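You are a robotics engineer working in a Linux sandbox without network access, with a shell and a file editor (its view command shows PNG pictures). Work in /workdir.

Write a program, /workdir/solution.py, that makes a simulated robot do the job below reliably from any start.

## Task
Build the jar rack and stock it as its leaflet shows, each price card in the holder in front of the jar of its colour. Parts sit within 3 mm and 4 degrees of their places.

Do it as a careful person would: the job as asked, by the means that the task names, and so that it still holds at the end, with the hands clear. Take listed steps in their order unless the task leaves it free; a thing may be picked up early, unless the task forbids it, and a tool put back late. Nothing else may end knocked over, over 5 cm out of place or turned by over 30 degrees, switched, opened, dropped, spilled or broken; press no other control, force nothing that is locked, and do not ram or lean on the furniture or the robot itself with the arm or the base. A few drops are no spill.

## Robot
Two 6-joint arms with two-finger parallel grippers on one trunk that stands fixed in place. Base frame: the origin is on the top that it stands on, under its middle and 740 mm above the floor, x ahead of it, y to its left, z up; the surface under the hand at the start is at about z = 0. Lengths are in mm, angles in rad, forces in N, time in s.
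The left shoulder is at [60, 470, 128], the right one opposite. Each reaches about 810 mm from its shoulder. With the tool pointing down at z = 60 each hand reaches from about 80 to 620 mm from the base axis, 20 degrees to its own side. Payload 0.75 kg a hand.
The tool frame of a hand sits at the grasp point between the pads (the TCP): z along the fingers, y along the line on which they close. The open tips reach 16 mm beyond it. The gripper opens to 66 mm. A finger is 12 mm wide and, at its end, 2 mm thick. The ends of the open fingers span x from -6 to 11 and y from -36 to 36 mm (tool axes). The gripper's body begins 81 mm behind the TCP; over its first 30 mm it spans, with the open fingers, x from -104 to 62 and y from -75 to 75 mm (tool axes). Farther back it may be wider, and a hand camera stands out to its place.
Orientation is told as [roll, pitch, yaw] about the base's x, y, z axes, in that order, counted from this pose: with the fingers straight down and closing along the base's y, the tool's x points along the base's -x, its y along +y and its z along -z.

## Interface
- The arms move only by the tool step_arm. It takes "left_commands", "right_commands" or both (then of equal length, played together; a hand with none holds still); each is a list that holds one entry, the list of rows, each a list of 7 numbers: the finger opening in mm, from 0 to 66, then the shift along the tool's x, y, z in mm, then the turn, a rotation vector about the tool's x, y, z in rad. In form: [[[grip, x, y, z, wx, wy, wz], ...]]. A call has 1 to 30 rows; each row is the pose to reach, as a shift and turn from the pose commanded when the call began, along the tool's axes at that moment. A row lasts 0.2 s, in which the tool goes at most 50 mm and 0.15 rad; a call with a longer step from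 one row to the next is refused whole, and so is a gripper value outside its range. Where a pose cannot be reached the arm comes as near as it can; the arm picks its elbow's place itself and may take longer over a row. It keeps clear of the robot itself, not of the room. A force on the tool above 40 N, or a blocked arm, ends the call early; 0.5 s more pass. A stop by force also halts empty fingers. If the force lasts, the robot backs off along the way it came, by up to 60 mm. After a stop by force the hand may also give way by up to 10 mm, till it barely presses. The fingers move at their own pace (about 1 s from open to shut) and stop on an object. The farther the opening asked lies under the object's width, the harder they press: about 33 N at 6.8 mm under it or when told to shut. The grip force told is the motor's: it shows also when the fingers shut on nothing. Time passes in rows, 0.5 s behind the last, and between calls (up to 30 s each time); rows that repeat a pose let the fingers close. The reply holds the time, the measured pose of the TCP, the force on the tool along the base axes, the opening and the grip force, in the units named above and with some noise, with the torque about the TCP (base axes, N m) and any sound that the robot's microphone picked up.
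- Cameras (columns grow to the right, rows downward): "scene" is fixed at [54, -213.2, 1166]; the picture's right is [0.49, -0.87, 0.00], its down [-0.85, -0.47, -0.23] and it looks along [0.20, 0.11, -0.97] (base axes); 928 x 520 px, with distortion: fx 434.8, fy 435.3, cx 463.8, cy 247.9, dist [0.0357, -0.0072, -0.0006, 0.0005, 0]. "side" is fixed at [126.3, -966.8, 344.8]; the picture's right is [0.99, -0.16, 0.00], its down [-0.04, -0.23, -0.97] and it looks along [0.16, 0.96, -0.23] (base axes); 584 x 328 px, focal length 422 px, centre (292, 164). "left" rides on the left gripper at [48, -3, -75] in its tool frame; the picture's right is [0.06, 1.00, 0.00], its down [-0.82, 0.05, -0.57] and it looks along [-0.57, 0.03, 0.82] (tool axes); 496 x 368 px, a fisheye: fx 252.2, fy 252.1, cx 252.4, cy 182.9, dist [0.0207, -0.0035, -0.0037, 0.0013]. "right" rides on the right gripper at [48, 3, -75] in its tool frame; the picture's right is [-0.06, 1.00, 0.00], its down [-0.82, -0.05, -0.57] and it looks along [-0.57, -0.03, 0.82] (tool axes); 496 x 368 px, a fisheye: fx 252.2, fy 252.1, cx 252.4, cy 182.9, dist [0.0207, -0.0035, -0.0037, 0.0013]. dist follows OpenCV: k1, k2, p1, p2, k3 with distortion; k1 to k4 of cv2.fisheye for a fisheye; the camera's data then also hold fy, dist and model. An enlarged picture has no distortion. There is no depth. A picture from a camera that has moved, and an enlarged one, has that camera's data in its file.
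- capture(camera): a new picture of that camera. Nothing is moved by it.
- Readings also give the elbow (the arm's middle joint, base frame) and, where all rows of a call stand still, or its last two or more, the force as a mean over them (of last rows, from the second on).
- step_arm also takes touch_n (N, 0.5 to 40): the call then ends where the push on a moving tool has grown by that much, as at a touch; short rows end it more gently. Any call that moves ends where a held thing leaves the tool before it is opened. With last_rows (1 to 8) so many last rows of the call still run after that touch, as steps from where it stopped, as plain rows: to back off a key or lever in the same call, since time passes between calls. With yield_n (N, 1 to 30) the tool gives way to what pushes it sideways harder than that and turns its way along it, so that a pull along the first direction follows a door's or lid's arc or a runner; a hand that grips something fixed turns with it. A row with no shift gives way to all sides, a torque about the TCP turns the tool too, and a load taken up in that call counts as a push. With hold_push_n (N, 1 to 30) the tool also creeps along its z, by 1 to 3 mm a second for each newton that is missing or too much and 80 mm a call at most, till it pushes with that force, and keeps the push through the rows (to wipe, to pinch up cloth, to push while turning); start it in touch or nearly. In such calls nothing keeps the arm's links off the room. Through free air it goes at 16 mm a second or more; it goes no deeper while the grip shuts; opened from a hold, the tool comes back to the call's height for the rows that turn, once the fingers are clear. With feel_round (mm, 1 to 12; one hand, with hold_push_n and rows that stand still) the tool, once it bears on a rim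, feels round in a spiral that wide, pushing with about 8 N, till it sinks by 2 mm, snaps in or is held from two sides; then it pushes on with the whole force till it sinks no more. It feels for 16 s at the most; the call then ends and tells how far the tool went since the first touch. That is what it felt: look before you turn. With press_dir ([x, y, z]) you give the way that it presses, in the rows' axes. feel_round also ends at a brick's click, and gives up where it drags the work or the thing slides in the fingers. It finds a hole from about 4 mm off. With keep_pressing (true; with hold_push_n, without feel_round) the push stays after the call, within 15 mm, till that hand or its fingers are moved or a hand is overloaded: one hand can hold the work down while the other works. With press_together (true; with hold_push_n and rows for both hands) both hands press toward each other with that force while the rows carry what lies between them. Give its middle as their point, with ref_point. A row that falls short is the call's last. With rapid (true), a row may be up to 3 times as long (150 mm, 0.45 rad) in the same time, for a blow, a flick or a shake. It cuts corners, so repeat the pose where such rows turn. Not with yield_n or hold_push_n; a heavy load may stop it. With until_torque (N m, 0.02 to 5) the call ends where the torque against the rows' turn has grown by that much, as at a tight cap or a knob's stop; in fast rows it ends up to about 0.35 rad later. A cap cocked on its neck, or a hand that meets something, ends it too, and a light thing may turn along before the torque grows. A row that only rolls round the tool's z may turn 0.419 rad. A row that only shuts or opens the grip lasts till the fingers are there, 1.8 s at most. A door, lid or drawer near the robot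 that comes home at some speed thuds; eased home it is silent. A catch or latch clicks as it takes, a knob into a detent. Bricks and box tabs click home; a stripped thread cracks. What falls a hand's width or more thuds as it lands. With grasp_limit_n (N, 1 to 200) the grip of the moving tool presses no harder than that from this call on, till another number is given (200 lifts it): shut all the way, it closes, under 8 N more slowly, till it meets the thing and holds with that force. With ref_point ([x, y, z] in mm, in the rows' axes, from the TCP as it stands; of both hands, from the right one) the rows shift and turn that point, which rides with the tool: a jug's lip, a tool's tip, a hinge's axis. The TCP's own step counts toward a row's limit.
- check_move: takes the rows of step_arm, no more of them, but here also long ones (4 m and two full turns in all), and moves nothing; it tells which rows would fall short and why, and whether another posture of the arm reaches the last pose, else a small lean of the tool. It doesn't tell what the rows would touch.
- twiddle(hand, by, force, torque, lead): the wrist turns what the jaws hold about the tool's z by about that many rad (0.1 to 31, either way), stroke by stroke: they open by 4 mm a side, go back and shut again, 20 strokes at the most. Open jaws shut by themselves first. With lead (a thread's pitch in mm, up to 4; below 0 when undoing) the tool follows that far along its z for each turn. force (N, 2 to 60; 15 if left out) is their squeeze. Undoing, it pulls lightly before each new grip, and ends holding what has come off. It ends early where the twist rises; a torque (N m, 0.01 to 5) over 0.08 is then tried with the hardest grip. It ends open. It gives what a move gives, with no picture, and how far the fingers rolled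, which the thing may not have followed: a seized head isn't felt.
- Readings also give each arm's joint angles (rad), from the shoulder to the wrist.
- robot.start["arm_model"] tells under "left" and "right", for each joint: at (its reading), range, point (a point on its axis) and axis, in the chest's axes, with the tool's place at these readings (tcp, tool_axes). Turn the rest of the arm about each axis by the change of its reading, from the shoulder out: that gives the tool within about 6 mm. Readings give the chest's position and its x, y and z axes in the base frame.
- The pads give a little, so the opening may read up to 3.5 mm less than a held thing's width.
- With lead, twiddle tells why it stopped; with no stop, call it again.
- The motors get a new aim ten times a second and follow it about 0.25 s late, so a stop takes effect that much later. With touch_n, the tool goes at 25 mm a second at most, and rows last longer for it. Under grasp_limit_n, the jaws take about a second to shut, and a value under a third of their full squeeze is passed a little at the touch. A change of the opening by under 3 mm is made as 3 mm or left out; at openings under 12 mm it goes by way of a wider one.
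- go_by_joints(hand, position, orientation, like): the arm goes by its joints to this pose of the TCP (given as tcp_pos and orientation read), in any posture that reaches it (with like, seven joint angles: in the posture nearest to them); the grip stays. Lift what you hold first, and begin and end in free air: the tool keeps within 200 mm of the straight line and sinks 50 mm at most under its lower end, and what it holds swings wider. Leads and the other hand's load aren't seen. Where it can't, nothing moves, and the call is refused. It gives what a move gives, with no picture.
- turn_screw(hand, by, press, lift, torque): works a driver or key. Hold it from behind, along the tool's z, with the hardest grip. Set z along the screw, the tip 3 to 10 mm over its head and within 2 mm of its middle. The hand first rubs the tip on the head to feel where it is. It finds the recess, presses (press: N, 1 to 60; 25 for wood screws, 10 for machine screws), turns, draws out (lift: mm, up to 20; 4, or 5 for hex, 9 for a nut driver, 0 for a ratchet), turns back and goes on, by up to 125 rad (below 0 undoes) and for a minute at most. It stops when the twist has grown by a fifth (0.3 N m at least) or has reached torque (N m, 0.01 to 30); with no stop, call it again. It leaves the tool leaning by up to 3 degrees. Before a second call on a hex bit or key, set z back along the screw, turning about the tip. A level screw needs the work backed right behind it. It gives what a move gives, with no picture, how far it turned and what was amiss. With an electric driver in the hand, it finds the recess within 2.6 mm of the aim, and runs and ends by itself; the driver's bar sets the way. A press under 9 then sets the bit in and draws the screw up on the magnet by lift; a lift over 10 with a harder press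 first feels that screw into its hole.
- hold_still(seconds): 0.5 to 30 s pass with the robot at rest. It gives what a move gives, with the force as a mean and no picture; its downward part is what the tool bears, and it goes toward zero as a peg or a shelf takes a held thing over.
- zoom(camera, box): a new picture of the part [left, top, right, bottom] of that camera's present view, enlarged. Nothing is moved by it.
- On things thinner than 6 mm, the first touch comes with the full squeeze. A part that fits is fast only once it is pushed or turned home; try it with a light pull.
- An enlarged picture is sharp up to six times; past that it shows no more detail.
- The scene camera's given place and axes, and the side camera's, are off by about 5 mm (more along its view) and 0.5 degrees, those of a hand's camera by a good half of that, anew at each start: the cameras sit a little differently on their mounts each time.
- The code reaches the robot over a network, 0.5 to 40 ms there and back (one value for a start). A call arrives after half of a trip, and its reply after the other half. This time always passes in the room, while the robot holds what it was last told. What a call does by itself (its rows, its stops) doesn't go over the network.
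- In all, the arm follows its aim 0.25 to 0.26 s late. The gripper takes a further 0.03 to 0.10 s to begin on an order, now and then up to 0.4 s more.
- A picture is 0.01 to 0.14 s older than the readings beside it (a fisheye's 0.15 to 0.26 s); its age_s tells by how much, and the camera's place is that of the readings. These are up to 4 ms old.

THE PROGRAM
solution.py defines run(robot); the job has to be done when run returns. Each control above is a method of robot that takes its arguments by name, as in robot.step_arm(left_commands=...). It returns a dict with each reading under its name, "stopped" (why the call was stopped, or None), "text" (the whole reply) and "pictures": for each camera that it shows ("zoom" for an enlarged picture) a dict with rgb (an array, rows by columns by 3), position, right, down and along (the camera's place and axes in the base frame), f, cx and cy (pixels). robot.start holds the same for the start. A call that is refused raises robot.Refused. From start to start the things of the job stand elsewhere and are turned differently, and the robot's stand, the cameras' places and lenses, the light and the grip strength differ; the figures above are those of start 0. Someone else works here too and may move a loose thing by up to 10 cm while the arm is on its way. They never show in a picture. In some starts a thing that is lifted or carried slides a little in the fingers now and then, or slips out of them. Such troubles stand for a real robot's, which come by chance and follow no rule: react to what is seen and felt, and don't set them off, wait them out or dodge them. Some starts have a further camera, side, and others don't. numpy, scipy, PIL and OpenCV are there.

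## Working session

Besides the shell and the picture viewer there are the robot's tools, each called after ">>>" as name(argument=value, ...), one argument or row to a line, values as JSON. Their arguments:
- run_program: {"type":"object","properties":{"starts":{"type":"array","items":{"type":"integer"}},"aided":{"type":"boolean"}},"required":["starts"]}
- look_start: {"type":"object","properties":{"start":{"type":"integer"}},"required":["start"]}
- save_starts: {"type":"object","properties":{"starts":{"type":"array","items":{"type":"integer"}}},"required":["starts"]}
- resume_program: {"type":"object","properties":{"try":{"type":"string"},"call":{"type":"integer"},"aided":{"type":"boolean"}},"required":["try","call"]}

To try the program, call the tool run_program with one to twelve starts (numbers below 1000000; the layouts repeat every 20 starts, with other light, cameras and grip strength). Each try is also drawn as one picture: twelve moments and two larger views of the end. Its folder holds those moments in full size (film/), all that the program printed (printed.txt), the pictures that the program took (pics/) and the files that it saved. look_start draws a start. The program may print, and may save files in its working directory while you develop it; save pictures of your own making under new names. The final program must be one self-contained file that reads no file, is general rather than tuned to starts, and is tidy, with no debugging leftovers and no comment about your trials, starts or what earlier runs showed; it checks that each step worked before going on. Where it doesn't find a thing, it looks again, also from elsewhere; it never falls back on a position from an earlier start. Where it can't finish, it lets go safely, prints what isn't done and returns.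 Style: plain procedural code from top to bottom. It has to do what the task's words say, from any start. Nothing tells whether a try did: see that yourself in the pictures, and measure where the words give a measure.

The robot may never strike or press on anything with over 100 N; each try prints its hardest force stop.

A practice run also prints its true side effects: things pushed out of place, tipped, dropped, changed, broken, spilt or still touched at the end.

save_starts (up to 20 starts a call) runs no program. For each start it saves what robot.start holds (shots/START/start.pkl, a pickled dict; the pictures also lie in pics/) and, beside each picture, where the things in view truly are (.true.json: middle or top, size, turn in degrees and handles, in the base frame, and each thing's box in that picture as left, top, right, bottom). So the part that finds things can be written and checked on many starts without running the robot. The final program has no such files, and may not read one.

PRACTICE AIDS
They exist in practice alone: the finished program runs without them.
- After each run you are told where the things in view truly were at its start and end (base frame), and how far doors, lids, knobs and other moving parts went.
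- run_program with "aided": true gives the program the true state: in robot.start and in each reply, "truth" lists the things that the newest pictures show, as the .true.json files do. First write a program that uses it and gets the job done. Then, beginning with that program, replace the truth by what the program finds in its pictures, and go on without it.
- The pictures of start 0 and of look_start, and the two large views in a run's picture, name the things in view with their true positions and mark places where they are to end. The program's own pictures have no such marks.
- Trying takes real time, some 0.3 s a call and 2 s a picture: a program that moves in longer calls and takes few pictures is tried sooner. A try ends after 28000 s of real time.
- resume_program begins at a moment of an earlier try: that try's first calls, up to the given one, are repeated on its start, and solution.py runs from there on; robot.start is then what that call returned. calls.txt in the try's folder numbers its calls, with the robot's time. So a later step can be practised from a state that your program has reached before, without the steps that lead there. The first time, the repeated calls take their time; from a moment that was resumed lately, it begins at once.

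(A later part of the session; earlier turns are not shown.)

```bash
cd /workdir; cat src/b_see.py
```

```text
# ---------------------------------------------------------------- cameras

CAMERAS = {}  # camera -> its lens, its given pose (on the hand, or in the room) and its white balance


def given_pose(picture):
    U, _, Vt = np.linalg.svd(np.c_[picture['right'], picture['down'], picture['along']])
    return pose(picture['position'], U @ Vt)


def lens(picture):
    size = np.array(np.shape(picture['rgb'])[1::-1])
    return dict({key: picture.get(key) for key in ('f', 'cx', 'cy', 'dist', 'model')},
                fy=picture.get('fy', picture['f']), size=size)


def locate_camera(camera):
    mount = CAMERAS[camera]['mount']
    T, J = locate(camera if camera in SIDE else None)
    block = camera + ' camera' if camera in SIDE else camera
    J[:, AT[block]] = twist(T[:3, :3], (T @ mount)[:3, 3])
    return T @ nudge(STATE[AT[block]], mount[:3, 3]) @ mount, J


def project(view, points):
    p = (points - view['T'][:3, 3]) @ view['T'][:3, :3]
    uv, k = p[..., :2] / np.maximum(p[..., 2:], 1e-3), view['dist']
    if view['model'] == 'fisheye':
        r = norm(p[..., :2], axis=-1, keepdims=True) + 1e-9
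        t = np.minimum(np.arctan2(r, p[..., 2:]), 1.5)
        uv = p[..., :2] / r * t * np.polyval([*k[::-1], 1], t * t)
    elif k is not None:
        r2, mixed = np.minimum((uv * uv).sum(-1, keepdims=True), 3), np.array([k[3], k[2]])
        uv = uv * (np.polyval([k[4], k[1], k[0], 1], r2) + 2 * (uv @ mixed)[..., None]) + r2 * mixed
    return uv * [view['f'], view['fy']] + [view['cx'] - 0.5, view['cy'] - 0.5]


def balance(camera, rgb):
    """Sets a camera's white balance so that the bulk of the picture comes out grey."""
    pixels = np.reshape(rgb, (-1, 3))[::7].astype(float)
    pixels = pixels[(pixels.mean(1) > np.median(pixels)) & (pixels.max(1) < 250)]
    tint = np.median(pixels / pixels.mean(1, keepdims=True), axis=0)
    CAMERAS[camera]['gain'] = np.float32([0.97, 1, 1.03] / tint)


def make_view(camera, picture):
    given = (ARMS[camera]['read'] if camera in SIDE else np.eye(4)) @ CAMERAS[camera]['mount']
    image = cv2.GaussianBlur(np.float32(picture['rgb']), (0, 0), 0.7) * CAMERAS[camera]['gain']
    view = dict(lens(picture), camera=camera, image=image, swing=inv(given) @ given_pose(picture))
    view['T'] = locate_camera(camera)[0] @ view['swing']
    return view


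def snap(robot, camera, points=None, border=12):
    """A new picture: the whole view, or an enlargement round the points."""
    if points is not None:
        view = dict(CAMERAS[camera], T=locate_camera(camera)[0])
        uv, size = project(view, points), view['size']
        low, high = (uv.min(0) - border).clip(0, size), (uv.max(0) + border).clip(0, size)
        aspect = size / size[0] if camera == 'scene' else np.ones(2)
        half = aspect * max(((high - low) / aspect).max(), size[0] / 6) / 2
        if (half < size / 2).all():
            middle = ((low + high) / 2).clip(half, size - half)
            reply = robot.zoom(camera=camera, box=np.r_[middle - half, middle + half].tolist())
            return make_view(camera, reply['pictures']['zoom'])
    return make_view(camera, robot.capture(camera=camera)['pictures'][camera])


# ---------------------------------------------------------------- edges

def chroma(rgb):
    r, g, b = rgb[..., 0], rgb[..., 1], rgb[..., 2]
    return (r - (g + b) / 2 + 0.866j * (g - b)) / (r + g + b + 15)


HUES = chroma(np.array(list(COLOURS.values()), float))
BRIGHTNESS = np.array([2] * len(COLOURS) + list(GREYS.values()))


def likeness(chromas, material):
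    """How well colours match a coloured material, from 0 to 1."""
    ratio = chromas / HUES[material]
    strength = np.abs(ratio)
    match = np.clip((strength - 0.4) / 0.3, 0, 1) * np.clip((0.5 - np.abs(np.angle(ratio))) / 0.25, 0, 1)
    return match * np.where(material == MATERIALS.index('wood'), np.clip((2.2 - strength) / 0.4, 0, 1), 1)


def cast(S, T, eye, rays):
    """Where rays first meet a shape (in lengths of the ray), and on which plane."""
    eye, rays = (eye - T[:3, 3]) @ T[:3, :3], rays @ T[:3, :3] + 1e-12
    depth, plane = np.full(len(rays), np.inf), np.zeros(len(rays), int)
    crossings = (S['bounds'][:, None] - eye) / rays
    k = np.flatnonzero(crossings.min(0).max(1).clip(0) <= crossings.max(0).min(1))
    if len(k):
        slope = np.float32(rays[k] @ S['normal'].T) + np.float32(1e-12)
        t = np.float32(S['offset'] - S['normal'] @ eye) / slope
        inward = np.where(slope < 0, t, -np.inf)
        enter = np.maximum.reduceat(inward, S['first'], 1)
        enter[(enter > np.minimum.reduceat(np.where(slope > 0, t, np.inf), S['first'], 1)) | (enter < 0)] = np.inf
        depth[k] = enter.min(1)
        plane[k] = np.where(S['piece'] == enter.argmin(1)[:, None], inward, -np.inf).argmax(1)
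    return depth, plane


def hidden(eye, points, middles, radii):
    """Which of the points lie behind one of the balls."""
    clear = norm(middles - eye, axis=1) > radii + 10
    middles, radii, reach = middles[clear] - eye, radii[clear], norm(points - eye, axis=1)[:, None]
    along = (points - eye) @ middles.T / reach
    return (((middles ** 2).sum(1) - along ** 2 < (radii + 2) ** 2) & (along > 0) & (along < reach + radii)).any(1)


def outline(view, names, spacing=6, arms=None):
    """Points on the edges of the named things that the view should show, with what lies on each side."""
    eye, poses, found = view['T'][:3, 3], {name: where(name) for name in THINGS}, []
    for body, name in enumerate(names):
        S, T = SHAPES[name], poses[name]
        sight = S['point'] - (eye - T[:3, 3]) @ T[:3, :3]
        front1, front2 = (sight * S['face1']).sum(1) < 0, (sight * S['face2']).sum(1) < 0
        crease = front1 & front2 & (np.abs((S['face1'] - S['face2']) @ T[2, :3]) > 0.5)
        k = np.flatnonzero(((front1 != front2) | crease) & (S['paint'] != MATERIALS.index('glass')))
        scale = view['f'] * norm(np.cross(sight[k], S['tangent'][k]), axis=1) / (sight[k] ** 2).sum(1)
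        k = k[(S['rank'][k] < 1.5 * scale / spacing) & (S['inset'][k] * scale > 1.5)]
        found.append((np.full(len(k), body), apply(T, S['point'][k]), S['tangent'][k] @ T[:3, :3].T,
                      S['paint'][k], S['edge'][k] + 1000 * body))
    body, X, tangent, paint, edge = map(np.concatenate, zip(*found))
    uv = project(view, X)
    k = (uv > 4).all(1) & (uv < view['size'] - 5).all(1) & ((X - eye) @ view['T'][:3, 2] > 15)
    for middles, radii in arms or map(present_balls, SIDE):
        k[k] = ~hidden(eye, X[k], middles, radii)
    body, X, tangent, paint, edge, uv = (a[k] for a in (body, X, tangent, paint, edge, uv))
    n, reach = len(X), norm(X - eye, axis=1)
    across = np.cross(X - eye, tangent)
    across *= (1.3 * reach / view['f'] / norm(across, axis=1))[:, None]
    rays = np.vstack([X - across, X + across]) - eye
    depth, facing, hit = np.full(2 * n, np.inf), np.ones(2 * n), np.full(2 * n, -1)
    sides = np.full(2 * n, MATERIALS.index('table'))
    for name, T in poses.items():
        S = SHAPES[name]
        t, plane = cast(S, T, eye, rays)
        k = t < depth
        depth[k], facing[k] = t[k], S['normal'][plane[k]] @ T[2, :3]
        sides[k], hit[k] = S['material'][S['piece'][plane[k]]], names.index(name) if name in names else -1
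    beyond, slack = (depth.reshape(2, n) - 1) * reach, np.maximum(2, 5 * reach / view['f'])
    sides, hit, facing = sides.reshape(2, n), hit.reshape(2, n), facing.reshape(2, n) - 0.6 * (beyond > slack + 1)
    own = (hit == body) & (np.abs(beyond) < 3 * slack) & (sides == paint)
    k = own.any(0) & (beyond.min(0) > -slack)
    k &= ((sides[0] != sides[1]) | (np.abs(facing[0] - facing[1]) > 0.5)) & (sides != MATERIALS.index('glass')).all(0)
    A = np.stack([project(view, X[k] + 0.05 * axis) - uv[k] for axis in np.eye(3)], -1) / 0.05
    normal = np.einsum('nij,nj->ni', A, tangent[k])[:, ::-1] * [1, -1]
    normal *= (np.sign(np.einsum('ni,nij,nj->n', normal, A, across[k])) / norm(normal, axis=1))[:, None]
    _, same, count = np.unique(edge[k], return_inverse=True, return_counts=True)
    return dict(body=body[k], point=X[k], uv=uv[k], normal=normal, slope=np.einsum('ni,nij->nj', normal, A),
                sides=sides[:, k], facing=facing[:, k], scale=view['f'] / reach[k], mates=count[same],
                outward=own[0, k] - 1. * own[1, k], telling=np.where(sides[0, k] == sides[1, k], 0.2, 1))


def edge_peaks(view, edges, reach):
    """The places and qualities of fitting edges in the picture, along each point's normal."""
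    line = edges['uv'][:, None] + np.arange(-reach - 3, reach + 4)[:, None] * edges['normal'][:, None]
    along = edges['normal'][:, None, ::-1] * [1, -1]
    rgb = sum(cv2.remap(view['image'], np.float32(line + s * along), None, cv2.INTER_LINEAR,
                        borderMode=cv2.BORDER_REPLICATE) for s in (-1.2, 0, 1.2)) / 3
    sides, chromas, step = edges['sides'][..., None], chroma(rgb), rgb[:, 4:-2] - rgb[:, 2:-4]
    first, second = (likeness(chromas, m % len(HUES)) * (m < len(HUES)) for m in sides)
    same, plain = sides[0] == sides[1], (sides >= len(HUES)).all(0)
    rise = np.where(same, np.diff(edges['facing'], axis=0).T, BRIGHTNESS[sides[1]] - BRIGHTNESS[sides[0]])
    size = np.where(same | plain, (step.mean(2) * np.sign(rise)).clip(0), norm(step, axis=2) / 1.73)
    before, after = np.s_[:, :-6], np.s_[:, 6:]
    grey = np.clip((0.2 - np.abs(chromas)) / 0.06, 0, 1)
    uniform = np.where(plain, grey, first)
    change = np.maximum((first[before] - first[after]) * np.where(sides[1] < len(HUES), 1, 0.3 + 0.7 * grey[after]),
                        (second[after] - second[before]) * np.where(sides[0] < len(HUES), 1, 0.3 + 0.7 * grey[before]))
    trust = np.where(same | plain, np.minimum(uniform[before], uniform[after]), np.clip(1.5 * change, 0, 1))
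    strength = (size * trust / (rgb.mean((1, 2))[:, None] + 25))[:, 1:-1]
    left, centre, right = size[:, :-2], size[:, 1:-1], size[:, 2:]
    peak = (centre >= left) & (centre > right) & (strength > 0.025)
    place = np.arange(1 - reach, reach) + 0.5 * (left - right) / np.minimum(left - 2 * centre + right, -1e-6)
    return place * peak, strength / (strength + 0.08) * peak


def edge_rows(edges, names, camera_J, L):
    """How far each edge point moves along its normal, in pixels, with the whitened state of the
    filter, and as each thing seems to swell a little by blur and glare."""
    rows, J = np.c_[np.cross(edges['point'], edges['slope']), edges['slope']], np.zeros((len(edges['body']), len(STATE)))
    for body in np.unique(edges['body']):
        J[edges['body'] == body] = rows[edges['body'] == body] @ (locate(names[body])[1] - camera_J)
    swell = edges['outward'] * np.hypot(0.4, 0.2 * edges['scale'])
    return np.c_[J @ L, swell[:, None] * (edges['body'][:, None] == np.arange(len(names)))]


def edge_weights(edges):
    return 1 / (0.6 + (0.12 + (0.22 * edges['scale']) ** 2) * edges['mates'] / 2)


def root(covariance):
    values, vectors = np.linalg.eigh(covariance)
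    return vectors * np.sqrt(values.clip(1e-14))


def search(G, here, spread, quality, telling):
    """The state near here under which most edge points meet an edge, bred from random tries."""
    reach, k = (quality.shape[1] + 1) // 2, RANDOM.permutation(len(G))[:350]
    spread, best = spread * (norm(G, axis=0) * spread > 0.7 * np.sqrt(len(G))), here[None]
    gaps = np.abs(np.arange(2 * reach - 1) - np.arange(-12, 13)[:, None]).clip(0, 2 * reach - 2)
    for scale in (1, 0.6, 0.4, 0.25, 0.15, 0.08, 0.04):
        fading = np.exp(-0.5 * (np.arange(-12, 13) / (1.5 + scale * reach / 16)) ** 2)
        smooth = (np.float32(quality[k] * telling[k, None])[:, gaps] * np.float32(fading[:, None])).max(1)
        a, b, c = best[RANDOM.integers(len(best), size=(3, 1200))]
        steps = RANDOM.normal(0, scale * spread, a.shape) * RANDOM.uniform(scale > 0.9, 1.2, (len(a), 1))
        tries = np.vstack([best, a + (b - c) * RANDOM.uniform(-1, 1, (len(a), 1)).clip(0) + steps])
        at = np.clip(np.rint((tries - here) @ G[k].T).astype(int) + reach - 1, 0, 2 * reach - 2)
        score = smooth[np.arange(len(k)), at].sum(1) / telling[k].sum() - 0.002 * (tries ** 2).sum(1)
        best = tries[np.argsort(-score)[:8 + int(60 * scale)]]
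    return best[:4].mean(0)


def fit(view, names):
    """Moves the state so that the things' edges meet the picture. Gives the new covariance and,
    for each thing, the share of its edge points that were met and their number."""
    start, L, white = STATE.copy(), root(COVARIANCE), np.zeros(len(STATE))
    for narrowing in 0.35 ** np.arange(5):
        T, camera_J = locate_camera(view['camera'])
        view['T'] = T @ view['swing']
        edges = outline(view, names)
        n = len(edges['body'])
        if n < 6:
            STATE[:] = start
            return COVARIANCE.copy(), {name: (0, 0) for name in names}
        G = edge_rows(edges, names, camera_J, L)
        sizes, V = np.linalg.eigh(G.T @ G / n)
        V = V[:, sizes > min(1e-4, sizes[-3])]
        G, V = G @ V, V[:len(STATE)]
        here = V.T @ white
        reach = int(np.clip(3 + 2.5 * narrowing * np.percentile(norm(G, axis=1), 85), 5, 80))
        place, quality = edge_peaks(view, edges, reach)
        z = search(G, here, narrowing, quality, edges['telling']) if reach > 8 else here
        for sigma in np.geomspace(max(2, reach / 8), 1, 8):
            odds = quality * np.exp(-0.5 * ((place - (G @ (z - here))[:, None]) / sigma) ** 2)
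            total = odds.sum(1) + 1e-9
            offset = (odds * place).sum(1) / total
            scatter = (odds * (place - offset[:, None]) ** 2).sum(1) / total
            met = total / (total + 0.05) / (1 + scatter / (0.25 * sigma ** 2 + 0.2))
            weighted = G.T * met * edge_weights(edges)
            information = weighted @ G + np.eye(len(z))
            z = np.linalg.solve(information, weighted @ (offset + G @ here))
        white = V @ z
        STATE[:] = start + L @ white
        if reach <= 8 and np.abs(G @ (z - here)).max() < 2.5:
            break
    view.update(edges=edges, met=met)  # dev
    telling = edges['telling'] * (edges['body'] == np.arange(len(names))[:, None])
    shares = dict(zip(names, zip(telling @ met / (telling.sum(1) + 1e-9), telling.sum(1))))
    return COVARIANCE - L @ V @ (np.eye(len(z)) - inv(information)) @ V.T @ L.T, shares


def absorb(view, names=None, least=0.4):
    """Feeds a picture to the filter, leaving out things that are not where they should be."""
    names, start, shares = list(names or THINGS), STATE.copy(), {}
    dump(names)  # dev
    while names:
        covariance, latest = fit(view, names)
        shares.update(latest)
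        amiss = [name for name in names if latest[name][1] > 0 and latest[name][0] < least]
        if sum(latest[name][1] * latest[name][0] for name in amiss) < 3:
            COVARIANCE[:] = covariance
            break
        STATE[:] = start
        names = [name for name in names if name not in amiss]
    trace(view, shares)  # dev
    return shares


# ---------------------------------------------------------------- finding things on the table

GRID = np.stack(np.meshgrid(np.arange(-40, 760, 3.), np.arange(-720, 680, 3.), [0.], indexing='ij'), -1)[:, :, 0]


def patches(view, without, materials, length, width, height, count=3):
    """The best places and turns (up to a half turn) of a rectangle of these materials at this height."""
    points = GRID + UP * height
    uv = project(view, points)
    rgb = cv2.remap(view['image'], np.float32(uv), None, cv2.INTER_LINEAR)
    known = (uv > 0).all(2) & (uv < view['size'] - 1).all(2) & ((GRID[..., 0] < 575) | (GRID[..., 1] > -70))
    known &= GRID[..., 1] < (410 if materials[0] in COLOURS else 680)
    blocked = np.zeros(view['size'][::-1], np.uint8)
    feet = (np.array([shoulder(hand) * [1, 1, 0] for hand in SIDE]), np.full(2, 85.))
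    for middle, radius in zip(*map(np.concatenate, zip(feet, *map(present_balls, SIDE)))):
        if (middle - view['T'][:3, 3]) @ view['T'][:3, 2] > radius + 10:
            size = (radius + 4) * view['f'] / norm(middle - view['T'][:3, 3])
            cv2.circle(blocked, project(view, middle).clip(-1e4, 1e4).astype(int).tolist(), int(size), 1, -1)
    for name in THINGS:
        if name not in without and (materials[0] in GREYS or kind(name) not in ('base', 'shelf')):
            corners = project(view, apply(where(name), SHAPES[name]['hull'])).clip(-1e4, 1e4)
            cv2.fillConvexPoly(blocked, cv2.convexHull(np.int32(corners + 0.5)), 1)
    known &= cv2.remap(blocked, np.float32(uv), None, cv2.INTER_NEAREST) == 0
    if materials[0] in GREYS:
        light = np.log(rgb.mean(2) + 5)
        light = (light - np.median(light[known])) / (0.3 if materials[0] == 'white' else -0.45)
        match = light.clip(-0.5, 1) * (np.abs(chroma(rgb)) < 0.12)
    else:
        match = np.max([likeness(chroma(rgb), MATERIALS.index(m)) * (1 if m == materials[0] else 0.6) for m in materials], 0)
    match, found = np.float32(match * known), []
    inner, outer = (np.rint(np.array([width, length]) / 3).astype(int) + rim for rim in (0, 8))
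    for yaw in np.arange(0, np.pi, 8 / max(length, width)) if length != width else [0]:
        c, s, middle = np.cos(yaw), np.sin(yaw), np.array(match.shape[::-1]) / 2
        M = np.array([[c, s], [-s, c]])
        M = np.c_[M, middle - M @ [270, 270]]
        turned = cv2.warpAffine(match, M, (540, 540), flags=cv2.INTER_LINEAR | cv2.WARP_INVERSE_MAP)
        inside, whole = (cv2.boxFilter(turned, -1, size.tolist(), normalize=False) for size in (inner, outer))
        score = inside / inner.prod() - 0.8 * (whole - inside) / (outer.prod() - inner.prod())
        for _ in range(count):
            _, best, _, at = cv2.minMaxLoc(score)
            cv2.circle(score, at, int(max(length, width) / 8) + 4, -1, -1)
            found.append((best, *(GRID[0, 0, :2] + 3 * (M @ [*at, 1])[::-1]), yaw))
    kept = []
    for best, x, y, yaw in sorted(found, reverse=True):
        if best > 0.15 and all(np.hypot(x - k[1], y - k[2]) > 0.5 * max(width, 50) + 0.1 * length for k in kept):
            kept.append((best, x, y, yaw))
    return kept[:count]
```

```bash
cd /workdir; cat src/c_plan.py src/d_move.py
```

```text
# ---------------------------------------------------------------- keeping clear

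def fixture(low, high, T=np.eye(4)):
    return dict(low=np.array([low]), high=np.array([high]), bounds=np.array([low, high])), T


# The camera's pole, the arms' feet, the wall, the leaflet, and the things of the next workplace.
ROOM = [fixture((-60, -35, 0), (35, 35, 1200)), fixture((-60, -45, 0), (48, 45, 60)),
        fixture((750, -1500, 0), (900, 1500, 1200)), fixture((530, 600, 0), (750, 1500, 340)),
        fixture((0, -800, 0), (300, -60, 340), pose((545, 0, 0), turn((0, 0.25, 0)))),
        fixture((200, 585, 0), (750, 1500, 130))]
ROOM += [fixture((-200, y - half, 0), (60 + half, y + half, top)) for y in (-470, 470) for half, top in ((85, 22), (48, 165))]


def scenery(without=()):
    return ROOM + [(SHAPES[name], where(name)) for name in THINGS if name not in without]


def distance(middles, radii, bodies):
    """The least distance of each set of balls from the bodies, up to 40 mm."""
    least = np.full(len(middles), 40.)
    for S, T in bodies:
        local = (middles - T[:3, 3]) @ T[:3, :3]
        row, ball = np.nonzero(np.maximum(S['bounds'][0] - local, local - S['bounds'][1]).max(2) < radii + 40)
        if len(row):
            out = np.maximum(S['low'] - local[row, ball, None], local[row, ball, None] - S['high'])
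            gaps = norm(out.clip(0), axis=2) + out.max(2).clip(None, 0)
            np.minimum.at(least, row, gaps.min(1) - radii[ball])
    return least


def apart(middles, radii, others, other_radii):
    gaps = cdist(middles.reshape(-1, 3), others) - other_radii
    return (gaps.min(1).reshape(len(middles), -1) - radii).min(1)


def clearance(hand, Q, gap, bodies, load=np.zeros((0, 3)), other=None, floor=0):
    """How far the arm and its load keep from the bodies, the table, itself and the other arm."""
    middles, radii = arm_balls(links(hand, Q), gap, load)
    upper, arm = len(UPPER_BALLS), len(UPPER_BALLS) + len(FOREARM_BALLS)
    least = np.minimum(distance(middles[:, upper:], radii[upper:], bodies), (middles[..., 2] - radii).min(1) - floor)
    outer = np.r_[arm:len(radii)][radii[arm:] < 30]
    own = norm(middles[:, outer, None] - middles[:, None, :arm - 2], axis=3) - radii[outer, None] - radii[:arm - 2]
    least = np.minimum(least, own.min((1, 2)) + 5)
    if other is not None:
        near = other[1] > 6
        least = np.minimum(least, apart(middles, radii, other[0][near], other[1][near]) - 5)
    return least


def load_of(hand):
    name = held_by(hand)
    return apply(inv(where(hand)) @ where(name), SHAPES[name]['hull']) if name else np.zeros((0, 3))


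def between(q0, q1, step):
    count = int(np.ceil(np.abs((q1 - q0) * [600, 550, 450, 260, 260, 150]).sum() / step)) + 1
    return np.linspace(q0, q1, count + 1)


EXITS = ((45, 0), (0, 45), (90, 0), (0, 100), (70, 70), (135, 0), (180, 0))


def find_path(hand, goal):
    """Joint angles from here to the goal, well clear of everything (two growing trees)."""
    start, gap, load = ARMS[hand]['q'], ARMS[hand]['gap'], load_of(hand)
    bodies, other = scenery([held_by(hand)]), present_balls(OTHER[hand])
    ends = np.array([start, goal])
    end_room = clearance(hand, ends, gap, bodies, load, other, 45) - 1.5
    end_points = apply(links(hand, ends)[:, 5], np.vstack([np.eye(3) * 100, -UP * 200]))

    def free(q0, q1):
        Q = between(q0, q1, 22)
        points = apply(links(hand, Q)[:, 5], np.vstack([np.eye(3) * 100, -UP * 200]))
        away = norm(points[:, None] - end_points, axis=3).max(2)
        need = np.minimum(26, (end_room + 0.2 * away).min(1))
        return all((clearance(hand, Q[k], gap, bodies, load, other, 45) > need[k]).all()
                   for k in (np.s_[2::5], np.arange(len(Q)) % 5 != 2) if len(Q[k]))

    trees = [[(start, [start])], [(goal, [goal])]]
    path = [start, goal] if free(start, goal) else None
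    for attempt in range(500):
        if path:
            break
        tree, far = trees[attempt % 2], trees[1 - attempt % 2]
        if attempt < 2 * len(EXITS):
            up, back = EXITS[attempt // 2]
            aim = solve(hand, shifted(links(hand, tree[0][0])[0, 5] @ pose((0, 0, -back)), UP * up))[0][0]
        else:
            aim = start + (goal - start) * RANDOM.random() + RANDOM.normal([0, -0.3, -0.1, 0, 0, 0], 0.45)
        aim = aim.clip(LOW + 0.2, HIGH - 0.1)
        q, way = min(tree, key=lambda node: norm(node[0] - aim))
        aim = q + (aim - q) * min(1, RANDOM.uniform(0.25, 1) / (norm(aim - q) + 1e-9))
        if free(q, aim):
            tree.append((aim, way + [aim]))
            for q, rest in sorted(far, key=lambda node: norm(node[0] - aim))[:2]:
                if not path and free(aim, q):
                    path = (way + [aim] + rest[::-1])[::1 - 2 * (attempt % 2)]
    if not path:
        return None
    short = [0]
    while short[-1] < len(path) - 1:
        short.append(next(j for j in range(len(path) - 1, short[-1], -1)
                          if j == short[-1] + 1 or free(path[short[-1]], path[j])))
    return [path[i] for i in short]


# ---------------------------------------------------------------- choosing grips

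def make_grips(name):
    """Poses of the hand on a part, with a cost for each that grows with its lean and its offset."""
    x, y = np.eye(3)[:2]
    spots = {'panel': [((0, 20, 70), x, 0), ((0, 5, 66), x, 0.2), ((0, 38, 72), x, 0.3), ((0, 62, 72), x, 0.8),
                       ((0, 64, 110), x, 1.2), ((0, 64, 150), x, 1.6)],
             'shelf': [((0, 0, 10), y, 0), ((-PITCH, 0, 10), y, 3), ((PITCH, 0, 10), y, 3)],
             'sign': [((s, 0, 38), y, abs(s) / 40) for s in (0, -25, 25, -50, 50)],
             'card': [((s, 0, z), y, abs(s) / 20 + (z - 25) / 8) for s in (0, -13, 13) for z in (25, 32)],
             'jar': [((0, 0, 49), turn(UP * a) @ x, 0) for a in np.arange(12) * 15 * DEG]}[kind(name)]
    leans = {'panel': 75, 'shelf': 45, 'sign': 60, 'card': 53, 'jar': 53}[kind(name)]
    grips, costs = [], []
    for (spot, closing, cost), lean, flip in itertools.product(spots, np.arange(-10, 11) * 7.5, (1, -1)):
        along = turn(closing * lean * DEG) @ -UP
        grip = pose(spot - 7 * along, np.c_[np.cross(closing * flip, along), closing * flip, along])
        if abs(lean) <= leans and distance(apply(grip, PALM[:, :3])[None], PALM[:, 3], [(SHAPES[name], np.eye(4))])[0] > 7:
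            grips.append(grip)
            costs.append(cost + (lean / 35) ** 2)
    return np.array(grips), np.array(costs)


GRIPS = {kind(name): make_grips(name) for name in ('panel 1', 'shelf 1', 'sign', 'red card', 'red jar')}
BACK_OFF = pose((0, 0, -45))
RELAY_COST = 5
STANDS_ALONE = ('shelf', 'jar')


def way_cost(hand, name, ways, bodies, other=None):
    """The cost of ways (candidates by steps by hand poses): infinite where blocked or out of reach."""
    Q, ok = solve(hand, ways)
    Q, ok = Q.reshape(*ways.shape[:2], 6), ok.reshape(ways.shape[:2]).all(1)
    cost = np.full(len(ways), np.inf)
    if ok.any():
        room = clearance(hand, Q[ok].reshape(-1, 6), OPENING[kind(name)], bodies, other=other, floor=-6)
        room = room.reshape(ok.sum(), -1).min(1)
        limit = np.minimum(Q[ok] - LOW, HIGH - Q[ok]).min((1, 2))
        cost[ok] = 4 * np.exp(-room / 4) + 3 * np.exp(-limit / 0.07) + 3 * np.exp((LOW[2] - Q[ok, :, 2].min(1)) / 0.2)
        cost[ok] += np.where((room > 0.5) & (np.ptp(Q[ok], axis=1).max(1) < 1), 0, np.inf)
    return cost


def take_cost(hand, name, T, grips):
    """The cost of taking a part that stands at T with each of the grips."""
    at, lift = T @ grips, UP * LIFT[kind(name)]
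    ways = np.stack([at @ BACK_OFF, at @ pose((0, 0, -20)), at, shifted(at, lift / 2), shifted(at, lift)], 1)
    return way_cost(hand, name, ways, scenery([name]))


def stations(name, seat):
    """A part's poses on its way into a seat: brought there, hovering, and home."""
    return np.array([seat @ pose(shift) for shift in (ENTRY[kind(name)], UP * (RIMS[kind(name)][0] + 5), 0)])


def turned_seats(name, seat):
    return [seat @ flat(0, 0, 0, a) for a in (np.arange(24) * 15 * DEG if kind(name) == 'jar' else [0])]


def seat_cost(hand, name, seat, grips):
    """The cost of seating a part with each of the grips, and the best turn of the seat for each."""
    seats = np.array(turned_seats(name, seat))
    at = seats[None, :, None] @ stations(name, np.eye(4)) @ grips[:, None, None]
    ways = np.concatenate([at, at[:, :, 2:] @ BACK_OFF], 2).reshape(-1, 4, 4, 4)
    _, first, same = np.unique(ways[:, 2].round(1).reshape(-1, 16) + 0., axis=0, return_index=True, return_inverse=True)
    cost = way_cost(hand, name, ways[first], scenery([name]))[same].reshape(len(grips), -1)
    return cost.min(1), seats[cost.argmin(1)]


def grips_fit(name, first, second):
    """Whether two hands can hold a part at once, and each back off from it."""
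    b = hand_balls(OPENING[kind(name)])
    return min(apart(apply(np.array([one, one @ pose((0, 0, -20)), one @ BACK_OFF]), b[:, :3]), b[:, 3],
                     apply(two, b[:, :3]), b[:, 3]).min() for one, two in ((first, second), (second, first))) > 6


def random_poses(count, low, high, tilt):
    T = spin(2, RANDOM.uniform(0, 2 * np.pi, count))
    return shifted(T @ spin(0, RANDOM.normal(0, tilt, count)) @ spin(1, RANDOM.normal(0, tilt, count)),
                   RANDOM.uniform(low, high, (count, 3)))


def meeting(name, giver, given, taken):
    """A pose in the air where one hand can pass a part to the other, or None."""
    taker, gap, bodies = OTHER[giver], OPENING[kind(name)], scenery([name])
    T = random_poses(1500, (170, -130, 170), (460, 130, 340), 0.3) @ pose(-(given + taken)[:3, 3] / 2)
    angles, cost = {}, 3 * (1 - T[:, 2, 2])
    for hand, grip in ((giver, given), (taker, taken)):
        Q, ok = solve(hand, np.stack([T @ grip, T @ grip @ BACK_OFF], 1))
        angles[hand] = Q = Q.reshape(-1, 2, 6)
        cost += np.where(ok.reshape(-1, 2).all(1), np.exp(-np.minimum(Q - LOW, HIGH - Q) / 0.2).sum((1, 2)), np.inf)
    for i in np.argsort(cost)[:min(40, np.isfinite(cost).sum())]:
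        load = apply(inv(given), SHAPES[name]['hull'])
        middles, radii = arm_balls(links(giver, angles[giver][i, 0]), gap)
        if (clearance(giver, angles[giver][i], gap, bodies, load, floor=45).min() > 25
                and clearance(taker, angles[taker][i], gap, bodies, floor=45).min() > 25
                and apart(*arm_balls(links(taker, angles[taker][i]), gap), middles[0], radii).min() > 5):
            return T[i]
    return None


def plan_pass(name, giver, givens, give_cost, seat):
    """The cheapest pair of grips, and a meeting pose, for passing a part on to its seat."""
    grips, cost = GRIPS[kind(name)]
    total = give_cost[:, None] + cost + seat_cost(OTHER[giver], name, seat, grips)[0]
    tried = 0
    for flat_index in np.argsort(total, axis=None)[:min(2500, np.isfinite(total).sum())]:
        i, j = np.unravel_index(flat_index, total.shape)
        if tried < 12 and grips_fit(name, givens[i], grips[j]):
            tried += 1
            T = meeting(name, giver, givens[i], grips[j])
            if T is not None:
                return total[i, j], givens[i], grips[j], T
    return np.inf, None, None, None


def plan_rest(name, hand, grip, seat=None):
    """A free place on the table for a held part; with a seat, one that the other hand can serve it from."""
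    grips, cost = GRIPS[kind(name)]
    bodies, hull = scenery([name]), SHAPES[name]['hull']
    spots = random_poses(1500, (110, -380, 0), (540, 380, 0), 0)
    spots = spots[solve(hand, spots @ pose(ENTRY[kind(name)]) @ grip)[1]]
    spots = spots[distance(apply(spots, hull), np.zeros(len(hull)), bodies) > 28][:150]
    at = spots[:, None] @ stations(name, np.eye(4)) @ grip
    total = way_cost(hand, name, np.concatenate([at, at[:, 2:] @ BACK_OFF], 1), bodies)
    if seat is not None:
        cost = cost + seat_cost(OTHER[hand], name, seat, grips)[0]
        best = np.argsort(cost)[:40]
        order = np.argsort(total + norm(spots[:, :3, 3] - shoulder(OTHER[hand]), axis=1) / 100)
        total[order[25:]] = np.inf
        for i in order[:25]:
            total[i] += (cost[best] + take_cost(OTHER[hand], name, spots[i], grips[best])).min()
    return spots[total.argmin()] if np.isfinite(total).any() else None


def plan_take(name, seat):
    """The hand and grip to take a part with: straight to its seat if that is easy, else by a relay."""
    grips, cost = GRIPS[kind(name)]
    taking = {hand: cost + take_cost(hand, name, where(name), grips) for hand in SIDE}
    options = []
    for hand in SIDE:
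        if np.isfinite(taking[hand]).any():
            total = taking[hand] + seat_cost(hand, name, seat, grips)[0]
            options.append((total.min(), hand, grips[total.argmin()]))
    if options and min(option[0] for option in options) > RELAY_COST:
        for _, hand, _ in list(options):
            if kind(name) in STANDS_ALONE:
                options.append((taking[hand].min() + RELAY_COST + 2, hand, grips[taking[hand].argmin()]))
            else:
                total, grip, _, _ = plan_pass(name, hand, grips, taking[hand], seat)
                options.append((total + RELAY_COST, hand, grip))
    return min(options, key=lambda option: option[0], default=(np.inf, None, None))


# ---------------------------------------------------------------- moving

FRICTION = np.array([2.8, 2, 6, 2.2, 2.2, 2.6]) / 1000


def note(reply):
    """Takes the readings from a reply. An arm that has moved has new play in its joints."""
    for hand in SIDE:
        arm = ARMS.setdefault(hand, {})
        R = Rotation.from_euler('xyz', reply[hand + '_orientation']).as_matrix() @ HAND_DOWN
        read = pose(reply[hand + '_tcp_pos'], R)
        coarse, fine = np.delete(reply[hand + '_joint angles'], 2), unchain(hand, read)[0]
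        q = fine if np.abs(fine - coarse).max() < 0.1 else coarse
        kept, play = np.exp(-np.abs(q - arm.get('q', q)).sum()), AT[hand + ' play']
        STATE[play] *= kept
        COVARIANCE[play] *= kept
        COVARIANCE[:, play] *= kept
        loosen(hand + ' play', np.array(ARM_ERRORS['play']) * np.sqrt(1 - kept ** 2))
        arm.update(q=q, read=read, gap=reply[hand + '_finger_gap'])
    return reply


def begin(start):
    THINGS.clear()
    reset('scene', [0.01] * 3 + [5, 5, 8])
    for hand, error in itertools.product(SIDE, ARM_ERRORS):
        reset(hand + ' ' + error, ARM_ERRORS[error])
    note(start)
    for camera in ('scene', *SIDE):
        picture = start['pictures'][camera]
        mounted_on = ARMS[camera]['read'] if camera in SIDE else np.eye(4)
        CAMERAS[camera] = dict(lens(picture), mount=inv(mounted_on) @ given_pose(picture))
        balance(camera, picture['rgb'])
    for arm in ARMS.values():
        arm.update(command=arm['read'], opening=min(arm['gap'], 66), anchored=False)


def straight(start, end, step):
    """Poses along the straight way, no farther apart than the step."""
    shift, turned = (end - start)[:3, 3], turn_of(end @ inv(start))
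    count = int(max(norm(shift), 330 * norm(turned)) / step) + 1
    return [pose(start[:3, 3] + t * shift, turn(t * turned) @ start[:3, :3]) for t in np.arange(1, count + 1) / count]


def send(robot, hand, poses, **options):
    """Plays poses of the hand, as the motors tell them."""
    arm = ARMS[hand]
    poses = np.concatenate([straight(a, b, 48) for a, b in zip([arm['command'], *poses], poses)])
    while len(poses):
        steps = inv(arm['command']) @ poses[:29]
        turns = turn_of(steps)
        count = np.argmax(np.r_[norm(turns, axis=1) > 2.6, True])
        rows = np.c_[np.full(len(steps), arm['opening']), steps[:, :3, 3], turns][:count].tolist()
        reply = note(robot.step_arm(**{hand + '_commands': [rows + rows[-1:]]}, **options))
        arm['command'], poses = poses[count - 1], poses[count:]
        trace_move(hand, reply, count)  # dev
        if reply['stopped'] or norm((arm['read'] - arm['command'])[:3, 3]) > 45:
            arm.update(command=arm['read'], anchored=False, trim=-lead(arm['q'], 0))
            raise Setback('the %s hand was stopped on its way' % hand)


def grip(robot, hand, opening, **options):
    ARMS[hand]['opening'] = opening
    send(robot, hand, [ARMS[hand]['command']], **options)


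def lead(q, sense):
    """How far the soft joints have to be aimed ahead: for the arm's weight, and for their friction."""
    elbow, forearm = UPPER_ARM * np.sin(q[1] + ELBOW_BEND), FOREARM * np.sin(q[1] + q[2])
    sag = np.array([0, 68 * elbow + 28 * forearm, 28 * forearm, 0, 0, 0]) / 1e6
    return (FRICTION + [0, 0.5 * abs(sag[1]), 0, 0, 0, 0]) * sense - sag


def steer(robot, hand, Q, learning):
    """Leads the joints through the rows of angles, and learns from what they leave over."""
    arm, aims, sense = ARMS[hand], [], 0
    for q, before in zip(Q, [arm['q'], *Q]):
        sense = np.clip(sense + (q - before) / 0.0012, -1, 1)
        arm['trim'] = arm['trim'] * np.exp(-np.abs(q - before).sum() / 1.5)
        aims.append(q + lead(q, sense) + arm['trim'])
    trace_steer(hand, Q, aims, sense)  # dev
    send(robot, hand, chain(hand, aims)[:, 5])
    trace_steer(hand, None, learning)  # dev
    arm['trim'] = arm['trim'] + learning * (Q[-1] - arm['q'])


def miss(hand, target):
    """How far the hand is off the target, in mm, counting its turn as well."""
    T = where(hand)
    return max(norm((T - target)[:3, 3] * [1, 1, 0.5]), 90 * norm(turn_of(target @ inv(T))))


def glide(robot, hand, target, within=1.0, tries=1, step=8, learning=0.6):
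    """Goes straight to the target, and again while the hand is not near enough."""
    for _ in range(tries):
        if miss(hand, target) > within:
            steer(robot, hand, solve(hand, straight(where(hand), target, step))[0], learning)


def go_by_joints(robot, hand, q):
    T = chain(hand, q)[0, 5]
    note(robot.go_by_joints(hand=hand, position=T[:3, 3].tolist(), like=np.insert(q, 2, 0).tolist(),
                            orientation=Rotation.from_matrix(T[:3, :3] @ HAND_DOWN).as_euler('xyz').tolist()))
    ARMS[hand].update(command=T, anchored=True, trim=np.zeros(6))


def travel(robot, hand, target):
    """Takes the hand through free air to the target."""
    Q, ok = solve(hand, target)
    path = find_path(hand, Q[0]) if ok[0] else None
    if path is None:
        raise Setback('no free way for the %s hand' % hand)
    rows = []
    for q0, q1 in zip(path, path[1:]):
        Q = between(q0, q1, 3)
        T = chain(hand, Q)[:, 5]
        length = np.r_[0, np.cumsum(np.maximum(norm(np.diff(T[:, :3, 3], axis=0), axis=1) / 30,
                                               norm(turn_of(inv(T[:-1]) @ T[1:]), axis=1) / 0.11))]
        ease = np.linspace(0, 1, int(1.2 * length[-1]) + 3)[1:]
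        ease -= 0.2 * np.sin(2 * np.pi * ease) / (2 * np.pi)
        rows += list(q0 + (q1 - q0) * np.interp(ease * length[-1], length, np.linspace(0, 1, len(Q)))[:, None])
    steer(robot, hand, rows, 0.6)


def parking(hand, heading=1.1):
    return flat(*shoulder(hand)[:2], 0, -SIDE[hand] * heading) @ pose((270, 0, 290), HAND_DOWN)


def park(robot, hand, heading=1.1):
    if miss(hand, parking(hand, heading)) > 40:
        travel(robot, hand, parking(hand, heading))
    if not ARMS[hand]['anchored']:
        go_by_joints(robot, hand, ARMS[hand]['q'])


def rise(robot):
    """Lifts both hands from where they start and swings them out of the scene camera's way."""
    for hand in SIDE:
        T = ARMS[hand]['read']
        inward = (shoulder(hand) - T[:3, 3]) * [1, 1, 0]
        send(robot, hand, straight(T, shifted(T, UP * max(0, 340 - T[2, 3]) + inward * max(0, 1 - 430 / norm(inward))), 25))
    for hand in SIDE:
        go_by_joints(robot, hand, unchain(hand, shifted(parking(hand), UP * 30))[0])
```

```bash
cd /workdir; cat src/e_look.py
```

```text
# ---------------------------------------------------------------- looking

ON_TABLE = np.array([0.002, 0.002, 0.04, 6, 6, 0.2])
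ON_TABLE_DRIFT = np.array([0, 0, 0.01, 1.5, 1.5, 0])
SEATED = {'panel': (0.002, 0.008, 0.002, 0.25, 0.25, 0.15), 'shelf': (0.004, 0.002, 0.004, 0.6, 0.6, 0.2),
          'sign': (0.03, 0.002, 0.004, 0.7, 0.6, 0.3), 'card': (0.06, 0.01, 0.01, 0.5, 0.4, 0.2),
          'jar': (0.01, 0.01, 0.01, 0.9, 0.9, 0.2)}
FOOTPRINT = {'base': (['dark'], 290, 170, 18), 'shelf': (['white'], 280, 58, 8),
             'panel stand': (['wood', 'orange'], 120, 165, 15), 'sign stand': (['wood'], 140, 44, 15),
             'card stand': (['wood', *UPPER_ROW, *LOWER_ROW], 205, 67, 12)}
FOOTPRINT.update({colour + ' jar': ([colour], 36, 36, 58) for colour in UPPER_ROW + LOWER_ROW})
CONTENTS = {'panel stand': {'panel 1': flat(-35, 0, 10), 'panel 2': flat(35, 0, 10)}, 'sign stand': {'sign': flat(0, 0, 8)}}
CARD_PLACES = [flat(x, y, 8) @ nudge(np.array([-4 * DEG, 0, 0, 0, 0, 0])) for y in (-21, 21) for x in (-68, 0, 68)]


def family(name):
    return [name] + [member for child, thing in THINGS.items() if thing['parent'] == name for member in family(child)]


def carrier(name):
    """The thing on the table, or in a hand, that a thing rides on."""
    parent = THINGS[name]['parent']
    return carrier(parent) if parent in THINGS else name


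def hull_of(*names):
    return np.vstack([apply(where(name), SHAPES[name]['hull']) for name in names])


def agreement(pictures, names):
    """The share of the things' edge points that the pictures have met, and their number."""
    share, count = np.array([shares.get(name, (0, 0)) for shares in pictures for name in names]).T
    return share @ count / (count.sum() + 1e-9), count.sum()


def try_poses(view, name, poses, sigma):
    """Fits a thing from each of the poses and keeps the one that meets the picture best."""
    before, results = (STATE.copy(), COVARIANCE.copy(), dict(THINGS)), []
    for T in poses:
        put(name, None, T, sigma)
        covariance, shares = fit(view, family(name))
        share, count = agreement([shares], family(name))
        results.append((share * count / (count + 3), STATE.copy(), covariance, dict(THINGS)))
        STATE[:], COVARIANCE[:] = before[:2]
    best = max(results, key=lambda result: result[0])
    log('find', name, *[float(result[0]) for result in results])  # dev
    THINGS.clear()
    THINGS.update(best[3] if best[0] > 0.38 else before[2])
    if best[0] > 0.38:
        STATE[:], COVARIANCE[:] = best[1:3]
    return best[0] > 0.38


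def find_in(robot, view, name):
    """Looks for a thing that stands upright on the table, first in the view and then enlarged."""
    footprint = FOOTPRINT.get(name) or FOOTPRINT[kind(name)]
    for _, x, y, yaw in patches(view, family(name), *footprint):
        poses = [flat(x, y, 0, yaw), flat(x, y, 0, yaw + np.pi)]
        if name in ('sign stand', 'card stand') or kind(name) == 'jar':
            poses = [max(poses, key=lambda T: T[:3, 1] @ T[:3, 3])]
        around = apply(np.array(poses), SHAPES[name]['hull']).reshape(-1, 3)
        close = snap(robot, view['camera'], np.vstack([around, around + UP * (190 if name == 'panel stand' else 20)]))
        if try_poses(close, name, poses, ON_TABLE * [1, 1, kind(name) != 'jar', 1, 1, 1]):
            return True
    return False


def survey(robot, names):
    """Finds things on the table with the scene camera, moving the arms aside as needed."""
    missing = list(names)
    for heading in (1.1, 0.2, 1.9):
        for hand in SIDE:
            park(robot, hand, heading)
        view = snap(robot, 'scene')
        for name in list(missing):
            if name not in THINGS:
                put(name, None, flat(0, 0, -500), ON_TABLE)
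                for part, local in CONTENTS.get(name, {}).items():
                    put(part, name, local, 1.5 * np.array(SEATED[kind(part)]))
            if find_in(robot, view, name):
                missing.remove(name)
        if not missing:
            break
    return missing


def unpin():
    """Lets the scene camera and all that it has found shift together, till the hands have looked."""
    for axis in (3, 4):
        k = [AT[name].start + axis for name in BLOCKS if name == 'scene' or name in THINGS and not THINGS[name]['parent']]
        COVARIANCE[np.ix_(k, k)] += 100


def viewpoints(hand, target, nearest, farthest, count=400, others=None):
    """Reachable and free joint angles from which the hand's camera faces the target."""
    T = spin(2, RANDOM.uniform(0, 2 * np.pi, count)) @ spin(1, RANDOM.uniform(-1.0, 0.6, count))
    T = T @ spin(0, RANDOM.normal(0, 0.3, count)) @ pose(R=HAND_DOWN)
    sight = CAMERAS[hand]['mount'][:3, 3] + RANDOM.uniform(nearest, farthest, (count, 1)) * [-0.45, 0, 0.89]
    T = shifted(T, target - np.einsum('nij,nj->ni', T[:, :3, :3], sight))
    Q, ok = solve(hand, T)
    Q = Q[ok & (np.minimum(Q - LOW, HIGH - Q).min(1) > 0.08)][:120]
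    if len(Q):
        Q = Q[clearance(hand, Q, 66, scenery(), other=others or present_balls(OTHER[hand]), floor=70) > 35]
    return Q


def calibrate(robot, hand):
    """Learns an arm's errors from pictures of the things, taken in widely different postures."""
    names = sorted(THINGS, key=lambda name: norm(where(name)[:3, 3] - shoulder(hand) - [250, SIDE[hand] * 200, 0]))
    targets = [where(name)[:3, 3] for name in ('base', 'sign stand', names[0], names[4]) if name in THINGS]
    Q = np.vstack([viewpoints(hand, target, 300, 420) for target in targets])
    Q = Q[links(hand, Q)[:, 5, 2, 3] > 210]
    chosen = [Q[norm(Q - np.median(Q, 0), axis=1).argmin()]]
    for _ in range(6):
        chosen.append(Q[cdist(Q * [1, 1, 1, 1, 1, 0.5], np.array(chosen) * [1, 1, 1, 1, 1, 0.5]).min(1).argmax()])
    grip(robot, hand, 66)
    for i, q in enumerate(chosen[:1] + sorted(chosen[1:], key=lambda q: q[5])):
        try:
            travel(robot, hand, links(hand, q)[0, 5])
        except Setback:
            continue
        picture = robot.capture(camera=hand)['pictures'][hand]
        if i == 0:
            balance(hand, picture['rgb'])
        absorb(make_view(hand, picture))
    park(robot, hand)


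def read_cards(robot):
    """Tells which card stands in which place of their stand, by a picture from the front."""
    stand = where('card stand')
    hand = min(SIDE, key=lambda hand: norm(stand[:3, 3] - shoulder(hand)))
    Q = viewpoints(hand, stand[:3, 3], 200, 300, 1500)
    sights = apply(inv(stand), (links(hand, Q)[:, 5] @ CAMERAS[hand]['mount'])[:, :3, 3])
    travel(robot, hand, links(hand, Q[norm(sights - [0, -170, 180], axis=1).argmin()])[0, 5])
    view = snap(robot, hand, np.vstack([hull_of('card stand'), hull_of('card stand') + UP * 30]))
    absorb(view, ['card stand'])
    face = np.array([(x, -0.8, z) for x in np.arange(-21, 22, 3) for z in (26, 29, 32)])
    uv = project(view, apply(where('card stand') @ np.array(CARD_PLACES), face))
    faces, colours = chroma(cv2.remap(view['image'], np.float32(uv), None, cv2.INTER_LINEAR)).mean(1), UPPER_ROW + LOWER_ROW
    match = np.cos(np.angle(faces / HUES[[MATERIALS.index(colour) for colour in colours], None])) * np.abs(faces).clip(0, 0.12)
    for i, place in enumerate(max(itertools.permutations(range(6)), key=lambda order: match[range(6), order].sum())):
        log('card', colours[i], place, match[i, place] / 0.12)  # dev
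        put(colours[i] + ' card', 'card stand', CARD_PLACES[place], SEATED['card'])
    absorb(view, family('card stand'))


def spread_rows(name, reference):
    """How the corners of a thing move with the filter's state, seen from the reference."""
    (T, J), (frame, reference_J) = locate(name), locate(reference)
    low, high = SHAPES[name]['bounds']
    corners = apply(T, np.array(list(itertools.product(*zip(low, high * [1, 1, 0.3])))))
    return np.vstack([np.c_[np.cross(corner, frame[:3, :3].T), frame[:3, :3].T] for corner in corners]) @ (J - reference_J)


def doubt(rows, covariance):
    return np.sqrt(np.einsum('ij,jk,ik->i', rows, covariance, rows, optimize=True).reshape(-1, 3).mean(0)) * [1, 1, 0.6]


def best_viewpoint(hand, name, reference, others):
    """The joint angles from which a picture would tell most about a thing's place on the reference."""
    arm, rows, L = ARMS[hand], spread_rows(name, reference), root(COVARIANCE)
    names = list({name, *(family(reference) if reference in THINGS else ())})
    target, present, results = hull_of(name).mean(0), dict(arm), []
    for q in [arm['q'], *viewpoints(hand, target, 170, 480, 800, others)[:24]]:
        arm.update(q=q, gap=66)
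        T, J = locate_camera(hand)
        view = dict(CAMERAS[hand], T=T)
        view.update({key: 2 * view[key] for key in ('f', 'fy', 'cx', 'cy', 'size')})
        edges = outline(view, names, 10)
        G = edge_rows(edges, names, J, L)
        information = G.T * (0.6 * edge_weights(edges) * edges['telling']) @ G + np.eye(G.shape[1])
        left = norm(doubt(rows @ L, inv(information)[:len(L), :len(L)]))
        results.append((left * (1 if results else 0.8), len(results), q))
    arm.update(present)
    return min(results)[2]


def look_at(robot, camera, name, around=25):
    """Takes a picture of a thing and its surroundings, if the camera can see enough of it."""
    view = dict(CAMERAS[camera], T=locate_camera(camera)[0])
    view.update({key: 4 * view[key] for key in ('f', 'fy', 'cx', 'cy', 'size')})
    points = outline(view, [name], 4)['point']
    if len(points) < 4:
        return {}
    corners = around * np.array(list(itertools.product((-1, 1), (-1, 1), (-1.5, 0.3))))
    return absorb(snap(robot, camera, (points[:, None] + corners).reshape(-1, 3), 4))


def inspect(robot, name, reference, within, helper=None, others=None):
    """Looks at a thing until its place on the reference is known well enough, if need be from
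    a new viewpoint of the helping hand. Returns what each picture has met."""
    seen = [look_at(robot, camera, name) for camera in (*SIDE, 'scene')]
    for _ in range(2 if helper else 0):
        if doubt(spread_rows(name, reference), COVARIANCE).max() < within:
            break
        q = best_viewpoint(helper, name, reference, others)
        if norm(q - ARMS[helper]['q']) < 1e-6:
            break
        try:
            travel(robot, helper, links(helper, q)[0, 5])
        except Setback:
            continue
        if ARMS[helper]['opening'] < 66:
            grip(robot, helper, 66)
        seen += [look_at(robot, camera, name) for camera in (helper, 'scene')]
    log('inspect', name, np.round(agreement(seen, [name]), 1).tolist(), doubt(spread_rows(name, reference), COVARIANCE))  # dev
    return seen
```

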